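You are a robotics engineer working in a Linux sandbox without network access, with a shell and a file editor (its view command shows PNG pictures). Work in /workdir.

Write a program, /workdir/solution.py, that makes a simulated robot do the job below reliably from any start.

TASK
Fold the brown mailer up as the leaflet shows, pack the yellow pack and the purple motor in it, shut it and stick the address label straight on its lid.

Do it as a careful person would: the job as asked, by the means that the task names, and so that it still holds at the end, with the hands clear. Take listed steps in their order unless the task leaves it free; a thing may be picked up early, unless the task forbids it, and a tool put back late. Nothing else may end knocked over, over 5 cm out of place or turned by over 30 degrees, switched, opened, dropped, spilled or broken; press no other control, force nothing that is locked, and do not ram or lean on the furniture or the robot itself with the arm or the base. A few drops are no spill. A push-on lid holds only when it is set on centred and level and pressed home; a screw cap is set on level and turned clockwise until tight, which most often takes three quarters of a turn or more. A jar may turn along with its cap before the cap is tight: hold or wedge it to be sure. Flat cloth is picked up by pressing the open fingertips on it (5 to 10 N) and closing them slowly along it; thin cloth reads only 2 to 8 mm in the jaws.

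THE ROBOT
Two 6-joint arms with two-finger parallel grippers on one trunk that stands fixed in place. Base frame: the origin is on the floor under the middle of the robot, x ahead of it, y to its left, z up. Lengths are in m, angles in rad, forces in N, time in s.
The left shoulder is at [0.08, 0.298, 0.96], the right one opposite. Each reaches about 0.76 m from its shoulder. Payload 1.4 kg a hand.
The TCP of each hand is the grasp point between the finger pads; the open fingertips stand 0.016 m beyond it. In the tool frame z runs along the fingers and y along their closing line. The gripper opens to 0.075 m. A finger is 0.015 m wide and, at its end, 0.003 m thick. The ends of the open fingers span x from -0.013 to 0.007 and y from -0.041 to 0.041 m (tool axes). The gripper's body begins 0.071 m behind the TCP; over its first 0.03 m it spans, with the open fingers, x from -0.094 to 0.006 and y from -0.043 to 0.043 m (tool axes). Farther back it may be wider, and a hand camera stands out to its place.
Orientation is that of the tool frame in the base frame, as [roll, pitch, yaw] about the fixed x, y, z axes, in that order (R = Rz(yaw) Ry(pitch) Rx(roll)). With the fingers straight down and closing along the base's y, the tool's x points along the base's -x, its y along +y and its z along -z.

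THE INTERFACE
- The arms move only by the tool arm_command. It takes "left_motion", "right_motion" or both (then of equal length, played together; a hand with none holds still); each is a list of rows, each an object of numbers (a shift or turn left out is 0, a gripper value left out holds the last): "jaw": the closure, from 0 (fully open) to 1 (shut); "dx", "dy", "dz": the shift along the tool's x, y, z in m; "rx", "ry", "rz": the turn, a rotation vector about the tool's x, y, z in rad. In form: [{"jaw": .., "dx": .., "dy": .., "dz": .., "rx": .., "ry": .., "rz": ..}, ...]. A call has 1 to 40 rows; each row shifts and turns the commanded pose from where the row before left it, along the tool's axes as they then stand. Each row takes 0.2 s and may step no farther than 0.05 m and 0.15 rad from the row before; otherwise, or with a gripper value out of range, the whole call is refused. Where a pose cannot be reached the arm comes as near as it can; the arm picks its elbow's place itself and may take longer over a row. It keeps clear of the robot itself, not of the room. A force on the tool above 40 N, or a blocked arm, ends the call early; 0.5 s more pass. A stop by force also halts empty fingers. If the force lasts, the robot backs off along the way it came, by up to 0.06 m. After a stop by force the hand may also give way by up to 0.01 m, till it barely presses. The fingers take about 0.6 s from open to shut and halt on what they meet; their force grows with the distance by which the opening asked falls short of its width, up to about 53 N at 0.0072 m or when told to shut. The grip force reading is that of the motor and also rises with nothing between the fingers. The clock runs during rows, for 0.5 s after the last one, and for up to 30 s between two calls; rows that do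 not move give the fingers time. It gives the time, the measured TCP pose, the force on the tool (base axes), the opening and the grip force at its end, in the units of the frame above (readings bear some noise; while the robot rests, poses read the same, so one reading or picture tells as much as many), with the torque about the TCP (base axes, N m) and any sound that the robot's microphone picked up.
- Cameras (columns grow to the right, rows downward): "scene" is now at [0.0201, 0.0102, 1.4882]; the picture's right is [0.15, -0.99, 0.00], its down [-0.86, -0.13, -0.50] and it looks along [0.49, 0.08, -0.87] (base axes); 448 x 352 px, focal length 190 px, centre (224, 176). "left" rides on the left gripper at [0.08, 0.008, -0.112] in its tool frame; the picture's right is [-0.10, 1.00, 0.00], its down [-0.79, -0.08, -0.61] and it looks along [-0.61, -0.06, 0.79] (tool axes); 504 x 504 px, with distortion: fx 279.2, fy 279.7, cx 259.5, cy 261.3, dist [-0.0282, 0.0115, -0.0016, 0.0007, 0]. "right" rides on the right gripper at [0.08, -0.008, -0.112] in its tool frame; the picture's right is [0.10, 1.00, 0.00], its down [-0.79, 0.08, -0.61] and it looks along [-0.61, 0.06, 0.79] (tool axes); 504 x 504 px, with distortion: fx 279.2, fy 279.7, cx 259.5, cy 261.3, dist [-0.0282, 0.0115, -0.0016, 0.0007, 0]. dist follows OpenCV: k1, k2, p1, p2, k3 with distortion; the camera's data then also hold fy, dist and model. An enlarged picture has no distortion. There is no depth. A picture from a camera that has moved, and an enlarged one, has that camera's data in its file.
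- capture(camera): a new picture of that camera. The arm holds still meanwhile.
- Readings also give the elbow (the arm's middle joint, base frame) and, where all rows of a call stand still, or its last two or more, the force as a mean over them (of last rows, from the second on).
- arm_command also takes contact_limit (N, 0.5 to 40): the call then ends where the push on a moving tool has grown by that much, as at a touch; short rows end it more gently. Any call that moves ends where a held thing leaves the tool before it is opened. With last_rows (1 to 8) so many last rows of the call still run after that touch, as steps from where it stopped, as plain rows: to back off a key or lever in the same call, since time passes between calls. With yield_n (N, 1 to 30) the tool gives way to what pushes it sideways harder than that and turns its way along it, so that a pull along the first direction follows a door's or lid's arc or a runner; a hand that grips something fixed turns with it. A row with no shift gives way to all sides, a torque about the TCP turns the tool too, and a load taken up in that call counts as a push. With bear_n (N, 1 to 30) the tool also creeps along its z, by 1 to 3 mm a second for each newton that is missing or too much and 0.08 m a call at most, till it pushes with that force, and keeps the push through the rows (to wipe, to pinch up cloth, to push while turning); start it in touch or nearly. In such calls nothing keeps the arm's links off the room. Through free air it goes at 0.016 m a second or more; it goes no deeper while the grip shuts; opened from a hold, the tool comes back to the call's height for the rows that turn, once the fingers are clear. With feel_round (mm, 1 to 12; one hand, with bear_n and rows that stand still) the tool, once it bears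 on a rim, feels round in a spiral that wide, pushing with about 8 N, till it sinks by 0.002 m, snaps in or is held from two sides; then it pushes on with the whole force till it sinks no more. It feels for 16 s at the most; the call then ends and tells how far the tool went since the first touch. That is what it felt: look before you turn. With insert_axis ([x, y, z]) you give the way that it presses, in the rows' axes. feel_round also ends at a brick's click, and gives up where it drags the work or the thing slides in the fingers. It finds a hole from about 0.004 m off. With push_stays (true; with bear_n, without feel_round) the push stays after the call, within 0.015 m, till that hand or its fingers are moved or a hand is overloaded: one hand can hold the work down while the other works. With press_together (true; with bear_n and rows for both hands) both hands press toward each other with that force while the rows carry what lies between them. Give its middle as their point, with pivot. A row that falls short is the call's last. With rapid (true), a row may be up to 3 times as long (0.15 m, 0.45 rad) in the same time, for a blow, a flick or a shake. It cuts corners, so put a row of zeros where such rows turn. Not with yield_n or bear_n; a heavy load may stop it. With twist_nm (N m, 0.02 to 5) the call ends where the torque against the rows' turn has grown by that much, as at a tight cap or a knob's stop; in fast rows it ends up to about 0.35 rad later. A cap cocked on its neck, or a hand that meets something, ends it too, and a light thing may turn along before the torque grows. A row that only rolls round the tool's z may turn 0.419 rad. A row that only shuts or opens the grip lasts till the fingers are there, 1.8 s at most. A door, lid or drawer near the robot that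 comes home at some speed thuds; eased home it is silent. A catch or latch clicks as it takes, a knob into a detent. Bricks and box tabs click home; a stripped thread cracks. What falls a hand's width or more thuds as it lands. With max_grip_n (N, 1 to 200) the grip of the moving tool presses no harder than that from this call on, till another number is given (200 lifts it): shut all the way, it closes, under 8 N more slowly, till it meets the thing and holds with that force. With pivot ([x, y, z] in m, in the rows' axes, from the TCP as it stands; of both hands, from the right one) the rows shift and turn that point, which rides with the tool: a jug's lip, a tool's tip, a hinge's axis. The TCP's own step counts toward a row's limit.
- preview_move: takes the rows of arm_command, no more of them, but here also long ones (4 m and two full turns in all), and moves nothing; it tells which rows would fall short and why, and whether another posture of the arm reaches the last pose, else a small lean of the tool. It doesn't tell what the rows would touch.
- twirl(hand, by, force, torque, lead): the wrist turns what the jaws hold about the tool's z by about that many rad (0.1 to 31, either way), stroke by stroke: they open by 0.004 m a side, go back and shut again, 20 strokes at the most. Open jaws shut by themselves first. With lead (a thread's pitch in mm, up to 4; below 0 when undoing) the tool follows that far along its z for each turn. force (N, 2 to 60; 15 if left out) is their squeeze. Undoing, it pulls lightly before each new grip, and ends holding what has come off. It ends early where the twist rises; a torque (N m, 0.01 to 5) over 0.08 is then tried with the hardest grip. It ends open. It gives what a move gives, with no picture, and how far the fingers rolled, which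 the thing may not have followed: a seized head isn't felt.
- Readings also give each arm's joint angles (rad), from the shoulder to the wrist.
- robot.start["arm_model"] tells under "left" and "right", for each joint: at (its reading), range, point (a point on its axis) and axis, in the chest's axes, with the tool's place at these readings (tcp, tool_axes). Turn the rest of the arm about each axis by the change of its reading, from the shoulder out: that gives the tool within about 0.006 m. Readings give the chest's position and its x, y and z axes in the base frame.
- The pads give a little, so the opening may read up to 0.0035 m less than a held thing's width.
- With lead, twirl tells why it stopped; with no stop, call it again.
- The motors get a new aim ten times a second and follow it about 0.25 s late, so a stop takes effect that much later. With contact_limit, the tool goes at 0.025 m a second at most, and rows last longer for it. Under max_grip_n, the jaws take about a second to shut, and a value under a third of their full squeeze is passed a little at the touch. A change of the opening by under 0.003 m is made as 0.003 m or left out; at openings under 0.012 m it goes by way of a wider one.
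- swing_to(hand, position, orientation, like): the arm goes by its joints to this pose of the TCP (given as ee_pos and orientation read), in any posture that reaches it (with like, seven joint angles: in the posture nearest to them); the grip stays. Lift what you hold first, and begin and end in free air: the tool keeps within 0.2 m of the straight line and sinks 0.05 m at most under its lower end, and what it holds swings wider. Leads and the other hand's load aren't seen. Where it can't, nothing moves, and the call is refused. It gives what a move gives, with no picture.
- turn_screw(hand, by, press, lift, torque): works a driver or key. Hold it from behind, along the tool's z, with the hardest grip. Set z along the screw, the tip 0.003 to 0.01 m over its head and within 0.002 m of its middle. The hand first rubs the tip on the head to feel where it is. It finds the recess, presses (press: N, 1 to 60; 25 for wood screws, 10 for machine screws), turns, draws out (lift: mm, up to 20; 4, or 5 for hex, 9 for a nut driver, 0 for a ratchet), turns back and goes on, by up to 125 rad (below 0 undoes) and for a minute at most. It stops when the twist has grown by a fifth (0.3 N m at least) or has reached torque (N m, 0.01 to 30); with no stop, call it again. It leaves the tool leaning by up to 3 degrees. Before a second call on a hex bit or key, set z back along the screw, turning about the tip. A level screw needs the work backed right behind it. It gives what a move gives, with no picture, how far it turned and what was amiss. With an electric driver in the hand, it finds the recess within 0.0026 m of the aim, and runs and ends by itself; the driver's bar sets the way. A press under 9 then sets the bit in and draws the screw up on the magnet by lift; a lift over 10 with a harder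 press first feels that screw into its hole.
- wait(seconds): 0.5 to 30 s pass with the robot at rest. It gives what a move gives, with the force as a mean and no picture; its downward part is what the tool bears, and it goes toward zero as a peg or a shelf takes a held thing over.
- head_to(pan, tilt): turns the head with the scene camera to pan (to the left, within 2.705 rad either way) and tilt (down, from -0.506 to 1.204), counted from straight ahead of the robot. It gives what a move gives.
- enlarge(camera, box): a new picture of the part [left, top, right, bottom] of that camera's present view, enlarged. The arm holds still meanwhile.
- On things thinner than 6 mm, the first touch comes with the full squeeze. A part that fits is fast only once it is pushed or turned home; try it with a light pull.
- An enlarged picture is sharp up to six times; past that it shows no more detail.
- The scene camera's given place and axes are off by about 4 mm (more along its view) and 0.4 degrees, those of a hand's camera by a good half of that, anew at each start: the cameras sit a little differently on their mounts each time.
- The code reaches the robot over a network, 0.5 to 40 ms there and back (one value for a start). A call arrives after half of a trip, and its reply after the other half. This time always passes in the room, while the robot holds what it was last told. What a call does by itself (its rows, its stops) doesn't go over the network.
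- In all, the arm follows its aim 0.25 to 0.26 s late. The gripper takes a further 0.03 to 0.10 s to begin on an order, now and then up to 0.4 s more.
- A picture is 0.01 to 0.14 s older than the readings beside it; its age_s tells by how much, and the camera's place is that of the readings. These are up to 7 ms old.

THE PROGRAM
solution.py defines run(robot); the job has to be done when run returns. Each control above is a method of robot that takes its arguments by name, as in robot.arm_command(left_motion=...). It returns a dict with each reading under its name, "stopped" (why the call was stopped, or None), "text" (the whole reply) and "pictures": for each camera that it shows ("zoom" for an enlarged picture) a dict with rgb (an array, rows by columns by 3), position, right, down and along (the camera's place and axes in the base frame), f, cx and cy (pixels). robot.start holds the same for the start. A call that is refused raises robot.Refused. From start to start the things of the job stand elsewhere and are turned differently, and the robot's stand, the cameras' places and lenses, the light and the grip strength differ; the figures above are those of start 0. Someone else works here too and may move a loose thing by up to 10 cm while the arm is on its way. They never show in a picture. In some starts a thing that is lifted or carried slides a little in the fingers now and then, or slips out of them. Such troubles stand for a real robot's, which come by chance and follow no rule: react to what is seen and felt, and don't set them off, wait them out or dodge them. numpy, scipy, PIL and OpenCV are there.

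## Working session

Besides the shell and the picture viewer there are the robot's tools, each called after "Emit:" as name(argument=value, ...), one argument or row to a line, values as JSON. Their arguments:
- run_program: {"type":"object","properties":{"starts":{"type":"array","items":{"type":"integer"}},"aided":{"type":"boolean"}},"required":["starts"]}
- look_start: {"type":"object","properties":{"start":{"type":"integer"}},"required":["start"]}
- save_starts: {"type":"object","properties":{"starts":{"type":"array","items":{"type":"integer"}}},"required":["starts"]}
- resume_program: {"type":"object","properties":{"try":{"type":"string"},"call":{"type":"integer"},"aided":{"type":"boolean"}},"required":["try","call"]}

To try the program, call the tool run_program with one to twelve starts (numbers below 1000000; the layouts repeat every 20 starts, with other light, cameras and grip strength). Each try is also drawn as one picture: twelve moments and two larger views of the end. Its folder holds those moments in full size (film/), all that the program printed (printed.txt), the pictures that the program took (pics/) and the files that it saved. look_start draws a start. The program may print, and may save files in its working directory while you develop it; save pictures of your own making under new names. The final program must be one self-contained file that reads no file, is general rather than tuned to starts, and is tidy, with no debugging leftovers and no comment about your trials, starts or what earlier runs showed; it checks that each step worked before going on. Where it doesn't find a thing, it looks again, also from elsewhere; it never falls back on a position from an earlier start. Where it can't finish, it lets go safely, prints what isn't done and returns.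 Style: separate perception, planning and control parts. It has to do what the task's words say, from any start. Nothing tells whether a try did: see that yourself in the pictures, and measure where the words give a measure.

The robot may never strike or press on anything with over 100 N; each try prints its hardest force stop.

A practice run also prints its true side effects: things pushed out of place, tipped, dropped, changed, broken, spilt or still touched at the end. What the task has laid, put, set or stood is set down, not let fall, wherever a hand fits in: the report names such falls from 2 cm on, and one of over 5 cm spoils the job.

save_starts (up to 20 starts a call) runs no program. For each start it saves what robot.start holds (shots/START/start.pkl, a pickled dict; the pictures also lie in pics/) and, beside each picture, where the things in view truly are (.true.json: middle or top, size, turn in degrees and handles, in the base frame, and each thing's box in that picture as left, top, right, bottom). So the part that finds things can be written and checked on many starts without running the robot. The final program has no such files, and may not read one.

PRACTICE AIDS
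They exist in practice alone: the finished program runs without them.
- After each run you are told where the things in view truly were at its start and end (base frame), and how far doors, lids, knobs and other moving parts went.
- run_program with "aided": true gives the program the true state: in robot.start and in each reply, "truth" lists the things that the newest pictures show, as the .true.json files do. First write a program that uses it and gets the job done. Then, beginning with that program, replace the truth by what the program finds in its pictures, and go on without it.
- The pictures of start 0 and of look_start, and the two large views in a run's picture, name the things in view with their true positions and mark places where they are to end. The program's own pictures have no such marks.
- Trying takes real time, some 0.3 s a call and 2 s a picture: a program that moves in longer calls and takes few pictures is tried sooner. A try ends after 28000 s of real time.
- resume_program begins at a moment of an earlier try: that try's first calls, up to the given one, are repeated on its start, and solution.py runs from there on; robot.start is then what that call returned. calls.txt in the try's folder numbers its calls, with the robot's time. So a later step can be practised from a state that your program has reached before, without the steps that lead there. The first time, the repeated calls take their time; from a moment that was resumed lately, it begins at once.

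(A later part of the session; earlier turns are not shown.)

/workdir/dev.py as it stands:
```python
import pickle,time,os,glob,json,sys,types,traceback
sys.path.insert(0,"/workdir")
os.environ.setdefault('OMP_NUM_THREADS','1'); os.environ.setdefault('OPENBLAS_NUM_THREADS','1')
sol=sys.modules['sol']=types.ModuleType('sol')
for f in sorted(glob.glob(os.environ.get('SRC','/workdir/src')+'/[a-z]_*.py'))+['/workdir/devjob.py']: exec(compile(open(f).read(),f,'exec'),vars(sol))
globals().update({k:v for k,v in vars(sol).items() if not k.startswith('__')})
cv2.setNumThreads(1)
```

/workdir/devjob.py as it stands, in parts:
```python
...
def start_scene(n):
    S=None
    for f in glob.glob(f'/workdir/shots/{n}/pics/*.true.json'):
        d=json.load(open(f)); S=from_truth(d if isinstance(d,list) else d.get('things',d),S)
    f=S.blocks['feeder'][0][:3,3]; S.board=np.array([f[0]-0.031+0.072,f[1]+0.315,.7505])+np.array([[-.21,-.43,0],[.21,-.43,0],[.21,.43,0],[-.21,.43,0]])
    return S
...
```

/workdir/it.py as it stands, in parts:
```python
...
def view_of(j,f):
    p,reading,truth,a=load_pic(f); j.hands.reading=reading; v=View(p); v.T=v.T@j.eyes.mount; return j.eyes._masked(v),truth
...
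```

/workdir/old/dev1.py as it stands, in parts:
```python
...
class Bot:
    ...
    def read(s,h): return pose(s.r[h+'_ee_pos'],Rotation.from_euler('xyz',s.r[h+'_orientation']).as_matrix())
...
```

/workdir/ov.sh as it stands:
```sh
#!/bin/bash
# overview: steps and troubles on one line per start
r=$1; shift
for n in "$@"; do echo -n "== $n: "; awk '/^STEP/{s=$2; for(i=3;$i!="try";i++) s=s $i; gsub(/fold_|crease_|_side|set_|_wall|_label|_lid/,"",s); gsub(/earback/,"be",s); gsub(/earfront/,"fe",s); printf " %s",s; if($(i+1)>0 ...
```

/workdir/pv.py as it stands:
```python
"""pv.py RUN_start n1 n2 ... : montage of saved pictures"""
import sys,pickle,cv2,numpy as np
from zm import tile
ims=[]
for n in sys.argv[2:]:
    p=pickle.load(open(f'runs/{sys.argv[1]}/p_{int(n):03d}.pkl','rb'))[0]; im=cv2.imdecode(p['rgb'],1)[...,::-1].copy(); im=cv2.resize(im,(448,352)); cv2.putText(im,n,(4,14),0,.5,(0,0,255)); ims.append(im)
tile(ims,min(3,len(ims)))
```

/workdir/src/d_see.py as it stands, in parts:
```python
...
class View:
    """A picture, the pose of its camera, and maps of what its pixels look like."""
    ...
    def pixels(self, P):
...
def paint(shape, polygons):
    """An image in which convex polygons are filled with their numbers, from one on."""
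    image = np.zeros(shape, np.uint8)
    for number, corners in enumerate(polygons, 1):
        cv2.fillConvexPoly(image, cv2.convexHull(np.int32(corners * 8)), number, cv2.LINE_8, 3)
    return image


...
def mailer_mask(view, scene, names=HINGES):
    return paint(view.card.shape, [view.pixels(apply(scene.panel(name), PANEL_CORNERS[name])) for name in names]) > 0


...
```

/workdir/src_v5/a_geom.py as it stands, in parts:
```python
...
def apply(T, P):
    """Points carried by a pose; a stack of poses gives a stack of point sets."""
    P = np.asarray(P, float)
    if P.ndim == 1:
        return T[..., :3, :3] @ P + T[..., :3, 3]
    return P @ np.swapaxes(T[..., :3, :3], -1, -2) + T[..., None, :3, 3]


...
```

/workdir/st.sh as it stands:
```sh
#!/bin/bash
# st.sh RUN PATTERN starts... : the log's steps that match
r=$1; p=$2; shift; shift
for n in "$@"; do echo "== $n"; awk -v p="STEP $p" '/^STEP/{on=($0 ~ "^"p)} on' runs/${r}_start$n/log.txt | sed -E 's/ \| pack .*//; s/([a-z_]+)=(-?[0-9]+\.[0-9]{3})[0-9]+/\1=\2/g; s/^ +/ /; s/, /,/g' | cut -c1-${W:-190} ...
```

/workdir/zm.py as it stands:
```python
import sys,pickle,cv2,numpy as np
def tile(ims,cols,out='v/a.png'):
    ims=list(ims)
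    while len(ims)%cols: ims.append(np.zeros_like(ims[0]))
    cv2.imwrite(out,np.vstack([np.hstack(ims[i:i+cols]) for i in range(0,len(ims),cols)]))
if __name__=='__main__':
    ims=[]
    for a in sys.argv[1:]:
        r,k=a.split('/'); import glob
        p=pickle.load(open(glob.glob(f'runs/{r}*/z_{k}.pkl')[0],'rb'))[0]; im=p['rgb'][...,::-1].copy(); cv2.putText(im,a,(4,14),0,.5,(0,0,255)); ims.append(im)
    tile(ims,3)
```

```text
truly, at the start (base frame, m): brown mailer middle [0.463, 0.169, 0.75], turned -91.0 degrees; yellow pack middle [0.624, 0.355, 0.762], turned -179.0 degrees; brown mailer inside top [0.467, 0.169, 0.752], turned -91.0 degrees; purple motor middle [0.509, 0.501, 0.767], turned -86.0 degrees; address label middle [0.463, -0.146, 0.824], turned -91.0 degrees; brown mailer right front ear middle [0.379, 0.068, 0.75], turned to -0.0 degrees (shut 90.0, open 0.0); brown mailer left front ear middle [0.381, 0.273, 0.75], turned to -0.0 degrees (shut 90.0, open 0.0); brown mailer left inner wall middle [0.465, 0.356, 0.75], turned to -0.0 degrees (shut 90.0, open 0.0); brown mailer left wall top middle [0.464, 0.321, 0.75], turned to -0.0 degrees (shut 90.0, open 0.0); brown mailer left outer wall middle [0.464, 0.285, 0.75], turned to -0.0 degrees (shut 90.0, open 0.0); brown mailer right inner wall middle [0.461, -0.017, 0.75], turned to -0.0 degrees (shut 90.0, open 0.0); brown mailer right wall top middle [0.462, 0.018, 0.75], turned to -0.0 degrees (shut 90.0, open 0.0); brown mailer right outer wall middle [0.462, 0.053, 0.75], turned to 0.0 degrees (shut 90.0, open 0.0); brown mailer front wall middle [0.379, 0.17, 0.75], turned to 0.0 degrees (shut 90.0, open 0.0); label feeder middle [0.506, -0.146, 0.786], turned -91.0 degrees;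 brown mailer left back ear middle [0.546, 0.271, 0.75], turned to 0.0 degrees (shut 90.0, open 0.0)
truly, at the end (base frame, m): purple motor middle [0.419, 0.094, 0.77], turned -170.0 degrees; address label middle [0.424, 0.057, 0.815], turned -83.0 degrees; model lighthouse middle [0.64, -0.61, 0.866], turned -90.0 degrees; teal platter middle [0.64, -0.61, 0.814], turned -90.0 degrees; label feeder middle [0.506, -0.146, 0.786], turned -91.0 degrees
truly, parts that move: brown mailer right front ear turns from 90 (shut) to 0 (open) degrees: -0 at the start, -13.1 to 165 on the way, 89.4 at the end; brown mailer left front ear turns from 90 (shut) to 0 (open) degrees: -0 at the start, -13.1 to 172 on the way, 89.4 at the end; brown mailer left inner wall turns from 90 (shut) to 0 (open) degrees: -0 at the start, -0 to 111.6 on the way, 87.5 at the end; brown mailer left wall top turns from 90 (shut) to 0 (open) degrees: -0 at the start, -0.3 to 98.1 on the way, 91.9 at the end; brown mailer left outer wall turns from 90 (shut) to 0 (open) degrees: -0 at the start, -0 to 90.3 on the way, 89.6 at the end; brown mailer right inner wall turns from 90 (shut) to 0 (open) degrees: -0 at the start, -0 to 110.2 on the way, 89 at the end; brown mailer right wall top turns from 90 (shut) to 0 (open) degrees: -0 at the start, -0 to 98.2 on the way, 90.4 at the end; brown mailer right outer wall turns from 90 (shut) to 0 (open) degrees: 0 at the start, -0.2 to 90.4 on the way, 89.6 at the end
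DONE ('smooth_label', ())

start 30009: the program ran to its end; ended at 1156 s after 492 calls; force stops 0; side effects: none; picture: runs/085_start30009/film.png
truly, at the start (base frame, m): brown mailer middle [0.363, 0.134, 0.75], turned -89.0 degrees; yellow pack middle [0.534, 0.344, 0.762], turned -34.0 degrees; brown mailer inside top [0.367, 0.134, 0.752], turned -89.0 degrees; purple motor middle [0.433, 0.469, 0.767], turned 104.0 degrees; address label middle [0.368, -0.181, 0.824], turned -89.0 degrees; brown mailer right front ear middle [0.281, 0.03, 0.75], turned to -0.0 degrees (shut 90.0, open 0.0); brown mailer right outer wall middle [0.364, 0.018, 0.75], turned to 0.0 degrees (shut 90.0, open 0.0); brown mailer right wall top middle [0.364, -0.018, 0.75], turned to -0.0 degrees (shut 90.0, open 0.0); brown mailer right inner wall middle [0.364, -0.053, 0.75], turned to -0.0 degrees (shut 90.0, open 0.0); brown mailer front wall middle [0.279, 0.133, 0.75], turned to 0.0 degrees (shut 90.0, open 0.0); brown mailer left front ear middle [0.279, 0.235, 0.75], turned to -0.0 degrees (shut 90.0, open 0.0); brown mailer right back ear middle [0.446, 0.032, 0.75], turned to 0.0 degrees (shut 90.0, open 0.0); brown mailer left wall top middle [0.361, 0.285, 0.75], turned to -0.0 degrees (shut 90.0, open 0.0); brown mailer left inner wall middle [0.361, 0.32, 0.75], turned to -0.0 degrees (shut 90.0, open 0.0); brown mailer left outer wall middle [0.362, 0.25, 0.75], turned to -0.0 degrees (shut 90.0, open 0.0); label feeder middle [0.411, -0.181, 0.786], turned -89.0 degrees
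truly, at the end (base frame, m): brown mailer middle [0.316, 0.121, 0.75], turned -88.0 degrees; yellow pack middle [0.32, 0.086, 0.765], turned 5.0 degrees; brown mailer inside top [0.32, 0.121, 0.752], turned -88.0 degrees; purple motor middle [0.318, 0.147, 0.77], turned -178.0 degrees; address label middle [0.369, -0.181, 0.824], turned -89.0 degrees; model lighthouse middle [0.54, -0.61, 0.866], turned -90.0 degrees; teal platter middle [0.54, -0.61, 0.814], turned -90.0 degrees; label feeder middle [0.412, -0.181, 0.786], turned -89.0 degrees; brown mailer left wall top middle [0.313, 0.201, 0.816], turned to 89.9 degrees (shut 90.0, open 0.0); brown mailer left lid wing middle [0.343, 0.19, 0.866], turned to 98.7 degrees (shut 90.0, open 0.0); brown mailer left outer wall middle [0.312, 0.204, 0.783], turned to 89.6 degrees (shut 90.0, open 0.0); brown mailer left inner wall middle [0.313, 0.197, 0.784], turned to 89.5 degrees (shut 90.0, open 0.0)
truly, parts that move: brown mailer right front ear turns from 90 (shut) to 0 (open) degrees: -0 at the start, -12.5 to 163.6 on the way, 89.5 at the end; brown mailer right outer wall turns from 90 (shut) to 0 (open) degrees: 0 at the start, 0 to 90.4 on the way, 89.6 at the end; brown mailer right wall top turns from 90 (shut) to 0 (open) degrees: -0 at the start, -0 to 94.1 on the way, 90.5 at the end; brown mailer right inner wall turns from 90 (shut) to 0 (open) degrees: -0 at the start, -0 to 110.8 on the way, 88.8 at the end; brown mailer front wall turns from 90 (shut) to 0 (open) degrees: 0 at the start, 0 to 141 on the way, 90.2 at the end; brown mailer left front ear turns from 90 (shut) to 0 (open) degrees: -0 at the start, -12.5 to 171.4 on the way, 89.5 at the end; brown mailer right back ear turns from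 90 (shut) to 0 (open) degrees: 0 at the start, -54.2 to 152.9 on the way, 89.4 at the end; brown mailer left wall top turns from 90 (shut) to 0 (open) degrees: -0 at the start, -0.2 to 98.2 on the way, 89.9 at the end
STOP ('fold_wing', ('R',))
```

```bash
cd /workdir; cp -r src src_v6; ./ov.sh 085 8198 30011 20607 30002 30026 30040 30019 30043 21213 20910 30016 30009 | cut -c1-520; grep -h '^kind' runs/085_start{8198,30011,20607,30002,30026,30040,30019,30043,21213,20910,30016,30009}/log.txt | tr '\n' ' '
```

```text
== 8198:  begin front back back68 beL beR~ beR feL feR bend_wingR back87 rollL seatL flatten_wingR rollR~ rollR seatL seatR packpack~ packpack packmotor wingL wingR~ wingR tuck~ tuck shut stick stick#1@524 smooth => DONE ('smooth_label', ()) t=1258 cpu=355
== 30011:  begin front back back68 beL beR~ beR feL feR back87 rollL seatL rollR~ rollR seatL seatR packpack~ packpack[the pack has been moved] packpack[the pack has been moved] packpack[the pack has been moved] packpack#1@377 packmotor wingL wingR tuck~ tuck shut~ shut stick stick#1@524[the feeder is not in sight] stick#2@544[the feeder is not in sight] stick#3@564[the feeder is not in sight] stick#4@584 => STOP ('stick_label', ()) t=1154 cpu=362
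== 20607:  begin front back back68 beL~ beL beR~ beR feL feR back87 rollL seatL flatten_wingR~ flatten_wingR rollR~ rollR seatL seatR packpack~ packpack packmotor wingL wingR tuck~ tuck shut stick smooth => DONE ('smooth_label', ()) t=1188 cpu=363
== 30002:  begin~ begin~ begin front back[no room to fold the back wall] back#1@127~ back#1@141 back68 beL~ beL beL#1@210 begin#1@230[the jaws missed the front wall] begin#2@249[the jaws missed the front wall] begin#3@268[the jaws missed the front wall] begin#4@287 => STOP ('begin', ()) t=697 cpu=268
== 30026:  begin front back back68 beL~ beL beR~ beR feL feR bend_wingL rollL seatL flatten_wingR rollR~ rollR seatL seatR packpack~ packpack packmotor wingL wingR tuck~ tuck shut~ shut stick smooth => DONE ('smooth_label', ()) t=1223 cpu=372
== 30040:  begin front back back68 beL beR feL feR back87 rollL~ rollL seatL rollR~ rollR seatL seatR packpack~ packpack packmotor wingL wingR tuck~ tuck shut~ shut stick smooth => DONE ('smooth_label', ()) t=1141 cpu=351
== 30019:  begin front back~ back back68 beL~ beL beR feL feR back87 rollL~ rollL seatL rollR~ rollR seatL seatR packpack~ packpack packpack#1@354 packmotor wingL wingR tuck~ tuck shut stick smooth => DONE ('smooth_label', ()) t=1203 cpu=392
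== 30043:  begin front back back68 beL~ beL beR~ beR feL feR bend_wingR back87 rollL~ rollL seatL rollR~ rollR seatL seatR packpack~ packpack packmotor wingL wingR tuck~ tuck shut stick smooth => DONE ('smooth_label', ()) t=1254 cpu=387
== 21213:  begin front back back68 beL~ beL beR feL feR bend_wingL back87 rollL~ rollL seatL flatten_wingR~ flatten_wingR rollR~ rollR seatL seatR~ seatR packpack packmotor wingL wingR tuck~ tuck shut~ shut stick smooth => DONE ('smooth_label', ()) t=1267 cpu=412
== 20910:  begin front back~ back back68 beL~ beL beR~ beR feL feR back87 rollL~ rollL seatL rollR~ rollR seatL seatR rollL#1@379~ rollL#1@393 seatL seatR rollL#2@434 seatL seatR packpack packmotor wingL wingR~ wingR tuck~ tuck shut stick smooth => DONE ('smooth_label', ()) t=1410 cpu=474
== 30016:  begin front back~ back back68 beL beR~ beR feL feR bend_wingR back87 rollL seatL rollR~ rollR seatL seatR packpack~ packpack[the pack has been moved] packpack packmotor[stopped in row 8 (left hand): the held] packmotor#1@427 wingL wingR~ wingR tuck shut stick smooth => DONE ('smooth_label', ()) t=1208 cpu=368
== 30009:  begin front back back68 beL~ beL beR~ beR feL feR back87 rollL~ rollL seatL rollR seatL seatR packpack~ packpack packmotor wingL wingR~ wingR wingR#1@456 wingR#2@468 wingR#3@480 wingR#4@492 => STOP ('fold_wing', ('R',)) t=1155 cpu=388
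kind 1 kind 5 kind 4 kind 1 kind 0 kind 5 kind 4 kind 1 kind 0 kind 5 kind 1 kind 5 
```

```bash
cd /workdir && cat > sx.sh <<'E'
#!/bin/bash
# like st.sh, without the side walls' and ears' angles
W=500 ./st.sh "$@" | sed -E 's/ (fe|be|outer|top|inner)[LR]=(8[5-9]|9[0-3])\b//g; s/ front=(8[89]|9[01]) back=(8[89]|9[01])//; s/ feeder.*//; s/hold_(u|skew|flip)=[^ ]+ //g' | cut -c1-${C:-170}
E
chmod +x sx.sh; ./sx.sh 085 'stick' 8198 30011 | head -48 | sed 's/packIN.*//; s/ tuck=.*wingR=[0-9]*//'
```

```text
== 8198
STEP stick_label try 0 call 499 t=1143
 close p500 
 plan stick the label on right u=0.000 slant=46.9 skew=-16.9 flip=-0.955 last_slant=27.2 hold_heading=-13.2 hold_tilt=48 room 14 cost 18 3s 
 1 c503 r o30 e[-1,0,0] F[-1,1,1] l o20 e[-2,-2,-3] F[0,0,0] | 493 -15 -98.0 lid=92
 confirm 0.01 p504
 2 c505 r o30 e[0,0,0] F[0,0,0] l o20 e[-2,-2,-3] F[0,0,-1] | 493 -15 -98.0 lid=92
 4 c507 r o1 e[0,-1,0] F[1,0,0] l o20 e[-2,-2,-3] F[2,0,0] | 493 -15 -98.0 lid=92
 6 c508 r o1 e[1,0,-2] F[0,0,0] l o20 e[-2,-2,-3] F[0,0,-1] | 493 -15 -98.0 lid=92
 8 c510 r o1 e[0,2,3] F[0,1,1] l o20 e[-2,-2,-3] F[1,0,0] | 493 -15 -98.0 lid=93
 9 c514 r o1 e[0,0,0] F[0,2,0] l o20 e[-2,-2,-3] F[0,-1,-1] | 493 -15 -98.0 lid=93
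 10 c515 r o1 e[1,-1,1] F[0,0,0] l o20 e[-2,-2,-3] F[1,1,-1] | 493 -15 -98.0 lid=93
 12 c517 r o1 e[1,-1,1] F[-1,0,2] l o20 e[1,-3,3] F[-5,2,0] | 493 -15 -98.0 lid=92
 13 c518 r o1 e[1,-1,1] F[0,0,0] l o20 e[0,1,-2] F[2,-2,8] | 493 -15 -98.0 lid=92
 14 c519 r o14 e[0,-2,-4] F[0,1,-1] l o20 e[0,1,-2] F[0,-1,7] | 493 -15 -98.0 lid=92
 15 c520 r o14 e[0,-2,-4] F[-1,0,0] l o20 e[0,1,-2] F[0,0,7] | 493 -15 -98.0 lid=92
 17 c521 r o14 e[0,-1,0] F[-1,-1,1] l o20 e[0,0,-3] F[-3,0,-2] | 493 -15 -98.0 lid=92
 look p523 495 -11 -98.1 lid=94 ERR [ 1.  3. -0.] | 
STEP stick_label try 1 call 524 t=1182
 close p525 
 plan stick the label on right u=0.001 slant=47.1 skew=-17.2 flip=-0.973 last_slant=27.3 hold_heading=-13.9 hold_tilt=47.7 room 15 cost 18 3s 
 1 c528 r o30 e[-2,1,-1] F[-1,1,-1] l o20 e[2,0,0] F[0,0,0] | 493 -15 -98.0 lid=92
 confirm 0.02 p529
 2 c533 r o30 e[-1,0,-1] F[0,0,0] l o20 e[2,0,0] F[1,1,0] | 493 -15 -98.0 lid=92
 4 c535 r o0 e[-1,-1,1] F[-1,0,0] l o20 e[2,0,0] F[0,1,-1] | 493 -15 -98.0 lid=92
 6 c536 r o0 e[0,0,-3] F[0,0,-1] l o20 e[2,0,0] F[0,0,0] | 493 -15 -98.0 lid=92
 8 c538 r o0 e[0,2,2] F[-1,-1,0] l o20 e[2,0,0] F[0,1,0] | 493 -15 -98.0 lid=94
 9 c541 r o0 e[0,0,0] F[0,1,1] l o20 e[2,0,0] F[0,0,0] | 493 -15 -98.0 lid=94
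 10 c542 r o0 e[2,-1,0] F[1,-1,0] l o20 e[2,0,0] F[1,1,0] | 493 -15 -98.0 lid=93
 12 c544 r o0 e[2,-1,0] F[-1,-1,1] l o20 e[2,-1,3] F[1,-1,2] | 493 -15 -98.0 lid=92
 13 c545 r o0 e[2,-1,0] F[1,0,0] l o20 e[2,0,-1] F[-2,0,7] | 493 -15 -98.0 lid=91
 14 c546 r o14 e[1,-2,-5] F[0,1,0] l o20 e[2,1,-2] F[-1,0,7] | 493 -15 -98.0 lid=92
 15 c547 r o14 e[1,-2,-4] F[0,1,0] l o20 e[2,1,-2] F[-2,-1,8] | 493 -15 -98.0 lid=92
 17 c548 r o14 e[2,-1,1] F[0,0,1] l o20 e[0,1,-6] F[1,0,-1] | 493 -15 -98.0 lid=92
 look p550 495 -11 -97.9 lid=94 ERR [ 1.  3. -0.] | 
 label [14.  8. 62.] -179.6
== 30011
STEP stick_label try 0 call 498 t=1086
 close p499 
 plan stick the label on right u=0.001 slant=44.8 skew=-15.8 flip=-0.421 last_slant=28.1 hold_heading=-26.8 hold_tilt=47.4 room 15 cost 19 3s 
 1 c502 r o30 e[-1,1,0] F[-1,1,1] l o20 e[3,0,-2] F[0,0,0] | 452 -93 -83.0 lid=92
 confirm 0.01 p503
 2 c504 r o30 e[-1,0,0] F[0,0,0] l o20 e[3,0,-2] F[1,0,-1] | 452 -93 -83.0 lid=92
 4 c506 r o0 e[2,0,4] F[0,-1,1] l o20 e[3,0,-2] F[0,-1,1] | 452 -93 -83.0 lid=92
 6 c507 r o0 e[-1,-1,-2] F[0,0,-1] l o20 e[3,0,-2] F[1,2,1] | 452 -93 -83.0 lid=92
 8 c509 r o0 e[2,-1,2] F[-1,1,1] l o20 e[3,0,-2] F[1,0,0] | 452 -93 -83.0 lid=92
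 9 c514 r o0 e[-1,0,-1] F[0,1,0] l o20 e[3,0,-2] F[1,1,0] | 452 -93 -83.0 lid=93
 10 c515 r o0 e[0,0,1] F[-1,0,1] l o20 e[3,0,-2] F[0,1,1] | 452 -93 -83.0 lid=93
```

```bash
cd /workdir && cat > t10.py <<'E'
from it import *
O=[]
for a in sys.argv[1:]:
    d,p=a.split(':'); p=int(p)
    d='runs/'+d; M=sorted(glob.glob(d+'/mark_*')); j=pickle.load(open(([m for m in M if int(m.split('_')[-2])>=p]+M[-1:])[0],'rb')); v,truth=view_of(j,d+'/p_%03d.pkl'%p)
    m=np.dstack([(v.purple|v.yellow)*255,v.white*255,(v.card+1)*100])
    O.append(np.vstack([cv2.resize(np.uint8(x.clip(0,255)),(448,352)) for x in(v.rgb,m)]))
cv2.imwrite('v/a.png',np.hstack(O)[...,::-1])
E
python t10.py 085_start8198:523 085_start30011:523 085_start30011:525; grep -E 'confirm|close' runs/085_start30011/log.txt | head -8 | cut -c1-100; grep -E 'confirm|close' runs/085_start30016/log.txt | head -4 | cut -c1-100
```

```text
  close p342 pack 582 344 170 (1 -2 0) motor 442 370 6 (5 0 1) feeder 480 -301 -90 (-1 1 0)
  confirm 0.44 p346
  close p354 pack 582 344 168 (1 -2 -1) motor 439 371 5 (2 1 0) feeder 480 -300 -90 (-1 2 0)
  confirm 0.42 p358
  close p366 pack 582 344 168 (1 -2 -1) motor 439 371 5 (2 1 0) feeder 483 -300 -90 (2 2 0)
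  confirm 0.40 p370
  close p378 pack 582 344 169 (1 -2 -1) motor 442 370 6 (5 0 1) feeder 482 -301 -90 (1 1 0)
  confirm 0.38 p382
  close p368 pack 611 344 0 (0 -3 -2) motor 499 488 -90 (4 -4 -5) feeder 484 -155 -90 (-3 1 -1)
  confirm 1.00 p372
  close p380 pack 538 394 2 (0 -3 0) motor 499 488 -90 (4 -4 -5) feeder 484 -155 -90 (-2 1 -1)
  confirm 0.06 p384
```

View /workdir/v/a.png

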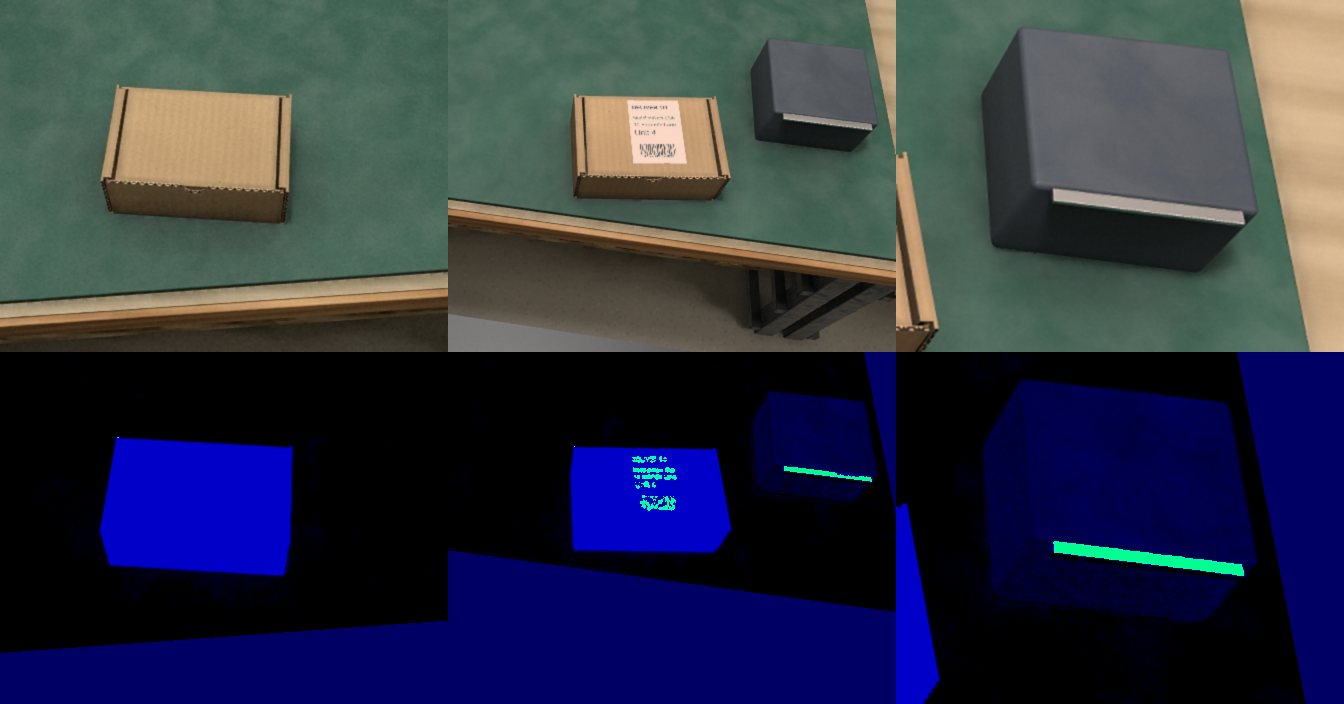

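```bash
cd /workdir && cat > col3.py <<'E'
exec(open('/workdir/dev.py').read())
R=[]
for d in sorted(glob.glob('shots/*'),key=lambda s:int(s[6:])):
    n=d[6:]; st=pickle.load(open(d+'/start.pkl','rb'))
    try: S=start_scene(n)
    except Exception as e: continue
    for cam,p in st['pictures'].items():
        v=View(p); raw=p['rgb'].astype(float); gain=np.median((v.rgb/np.maximum(cv2.GaussianBlur(p['rgb'].astype(np.float32),(0,0),.6),1)).reshape(-1,3),0)
        m=paint(v.card.shape,[v.pixels(apply(S.blocks['feeder'][0]@LABEL_ON_FEEDER,LABEL))])>0
        card=(cv2.erode(np.uint8(mailer_mask(v,S)),np.ones((7,7)))>0)&(v.card>.9)
        if m.sum()<150 or card.sum()<200 or (v.rgb[m][:,1]>150).mean()<.5: continue
        L=raw[m]; L=np.median(L[L[:,1]>=np.percentile(L[:,1],60)],0); C=raw[card]; C=np.median(C[C[:,1]>=np.percentile(C[:,1],80)],0); R.append(np.r_[L,C,gain])
R=np.array(R); np.save('col3.npy',R); print(len(R))
for k in np.argsort(R[:,6]/R[:,8])[[0,1,2,len(R)//2,-3,-2,-1]].tolist()+np.argsort(R[:,4])[[0,-2,-1]].tolist(): print(R[k,:6].round(),R[k,6:].round(2))
for nm,f in(('balanced',lambda x:x*R[:,6:]),('raw',lambda x:x),('fade',lambda x:x*R[:,7:8]*(R[:,6:]/R[:,7:8])**np.clip((262-x[:,1:2])/70,0,1))):
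  for w,x in(('label',f(R[:,:3])),('card',f(R[:,3:6]))): print(nm,w,'b/g',np.percentile(x[:,2]/x[:,1],[0,50,100]).round(2),'min/max',np.percentile(x.min(1)/x.max(1),[0,50,100]).round(2),'g',np.percentile(x[:,1],[0,50,100]).round())
E
python col3.py; python pv.py 085_start30011 346 382; grep -h confirm runs/085_*/log.txt | awk '{print $2}' | sort -n | tr '\n' ' '
```

```text
178
[255. 253. 242. 246. 203. 140.] [0.94 0.97 1.1 ]
[253. 251. 234. 206. 171. 117.] [1.06 1.09 1.2 ]
[255. 250. 232. 205. 165. 115.] [1.06 1.11 1.2 ]
[166. 166. 160. 134. 114.  84.] [1.84 1.71 1.78]
[246. 255. 255. 188. 176. 146.] [1.2  1.06 0.98]
[247. 255. 255. 210. 198. 163.] [1.11 0.98 0.89]
[240. 255. 255. 201. 203. 171.] [1.06 0.87 0.79]
[166. 166. 160. 134. 114.  84.] [1.84 1.71 1.78]
[255. 255. 255. 255. 238. 190.] [0.8  0.76 0.73]
[255. 255. 255. 255. 247. 196.] [0.69 0.66 0.64]
balanced label b/g [0.9  0.99 1.09] min/max [0.79 0.95 1.  ] g [159. 249. 313.]
balanced card b/g [0.74 0.77 0.79] min/max [0.57 0.64 0.71] g [163. 188. 223.]
raw label b/g [0.91 1.   1.05] min/max [0.89 0.99 1.  ] g [134. 255. 255.]
raw card b/g [0.68 0.77 0.84] min/max [0.56 0.67 0.84] g [114. 188. 247.]
fade label b/g [0.92 1.   1.03] min/max [0.91 0.99 1.  ] g [159. 249. 313.]
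fade card b/g [0.74 0.77 0.8 ] min/max [0.59 0.65 0.76] g [163. 188. 223.]
0.00 0.00 0.00 0.01 0.01 0.01 0.01 0.02 0.02 0.03 0.04 0.04 0.04 0.05 0.06 0.07 0.07 0.08 0.08 0.09 0.09 0.09 0.10 0.11 0.11 0.11 0.11 0.11 0.12 0.12 0.12 0.16 0.16 0.24 0.38 0.40 0.42 0.44 1.00 
```

View /workdir/v/a.png

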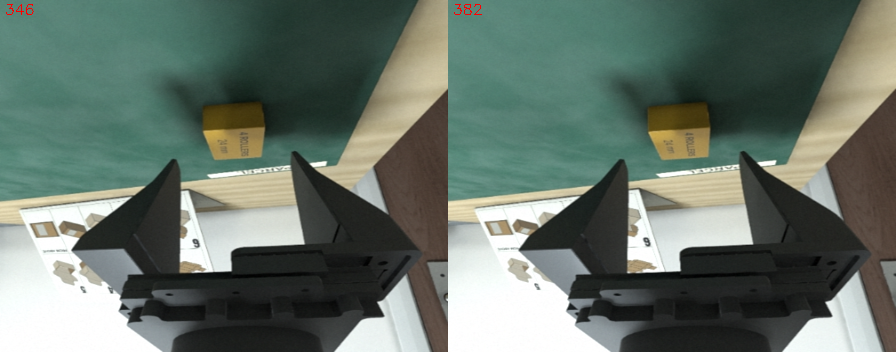

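```bash
cd /workdir && ls && wc -l src/*.py
```

```text
a.txt
allplan.py
b.txt
build.py
ca.py
cal3.pkl
cal9.pkl
col.py
col2.pkl
col2.py
col3.npy
col3.py
dev.py
devjob.py
dry.py
e1.py
e2.py
e3.py
e4.py
e5.py
e6.py
ear.sh
ed.py
errors72.pkl
exp.py
final.py
it.py
kin.py
last.sh
lg.sh
log.txt
mont.py
mv.py
o1.txt
o2.txt
o3.py
o4.py
o5.py
o6.py
o7.py
old
ov.sh
pics
pv.py
replan.py
runs
sc.py
shots
sol_dev.py
sol_main.py
solution.py
src
src_v1
src_v2
src_v3
src_v4
src_v5
src_v6
st.sh
start0
sx.sh
t10.py
t11.py
t2.py
t3.py
t4.py
t5.py
t6.py
t7.py
t8.py
t9.py
tl.py
top.py
tv.py
v
vis0.py
vt.py
why.py
wing.sh
zm.py
   148 src/a_geom.py
   123 src/b_arm.py
    63 src/c_box.py
   367 src/d_see.py
   216 src/e_clear.py
   241 src/f_plan.py
   104 src/g_moves.py
   239 src/h_ctrl.py
   803 src/i_steps.py
   284 src/j_job.py
  2588 total
```

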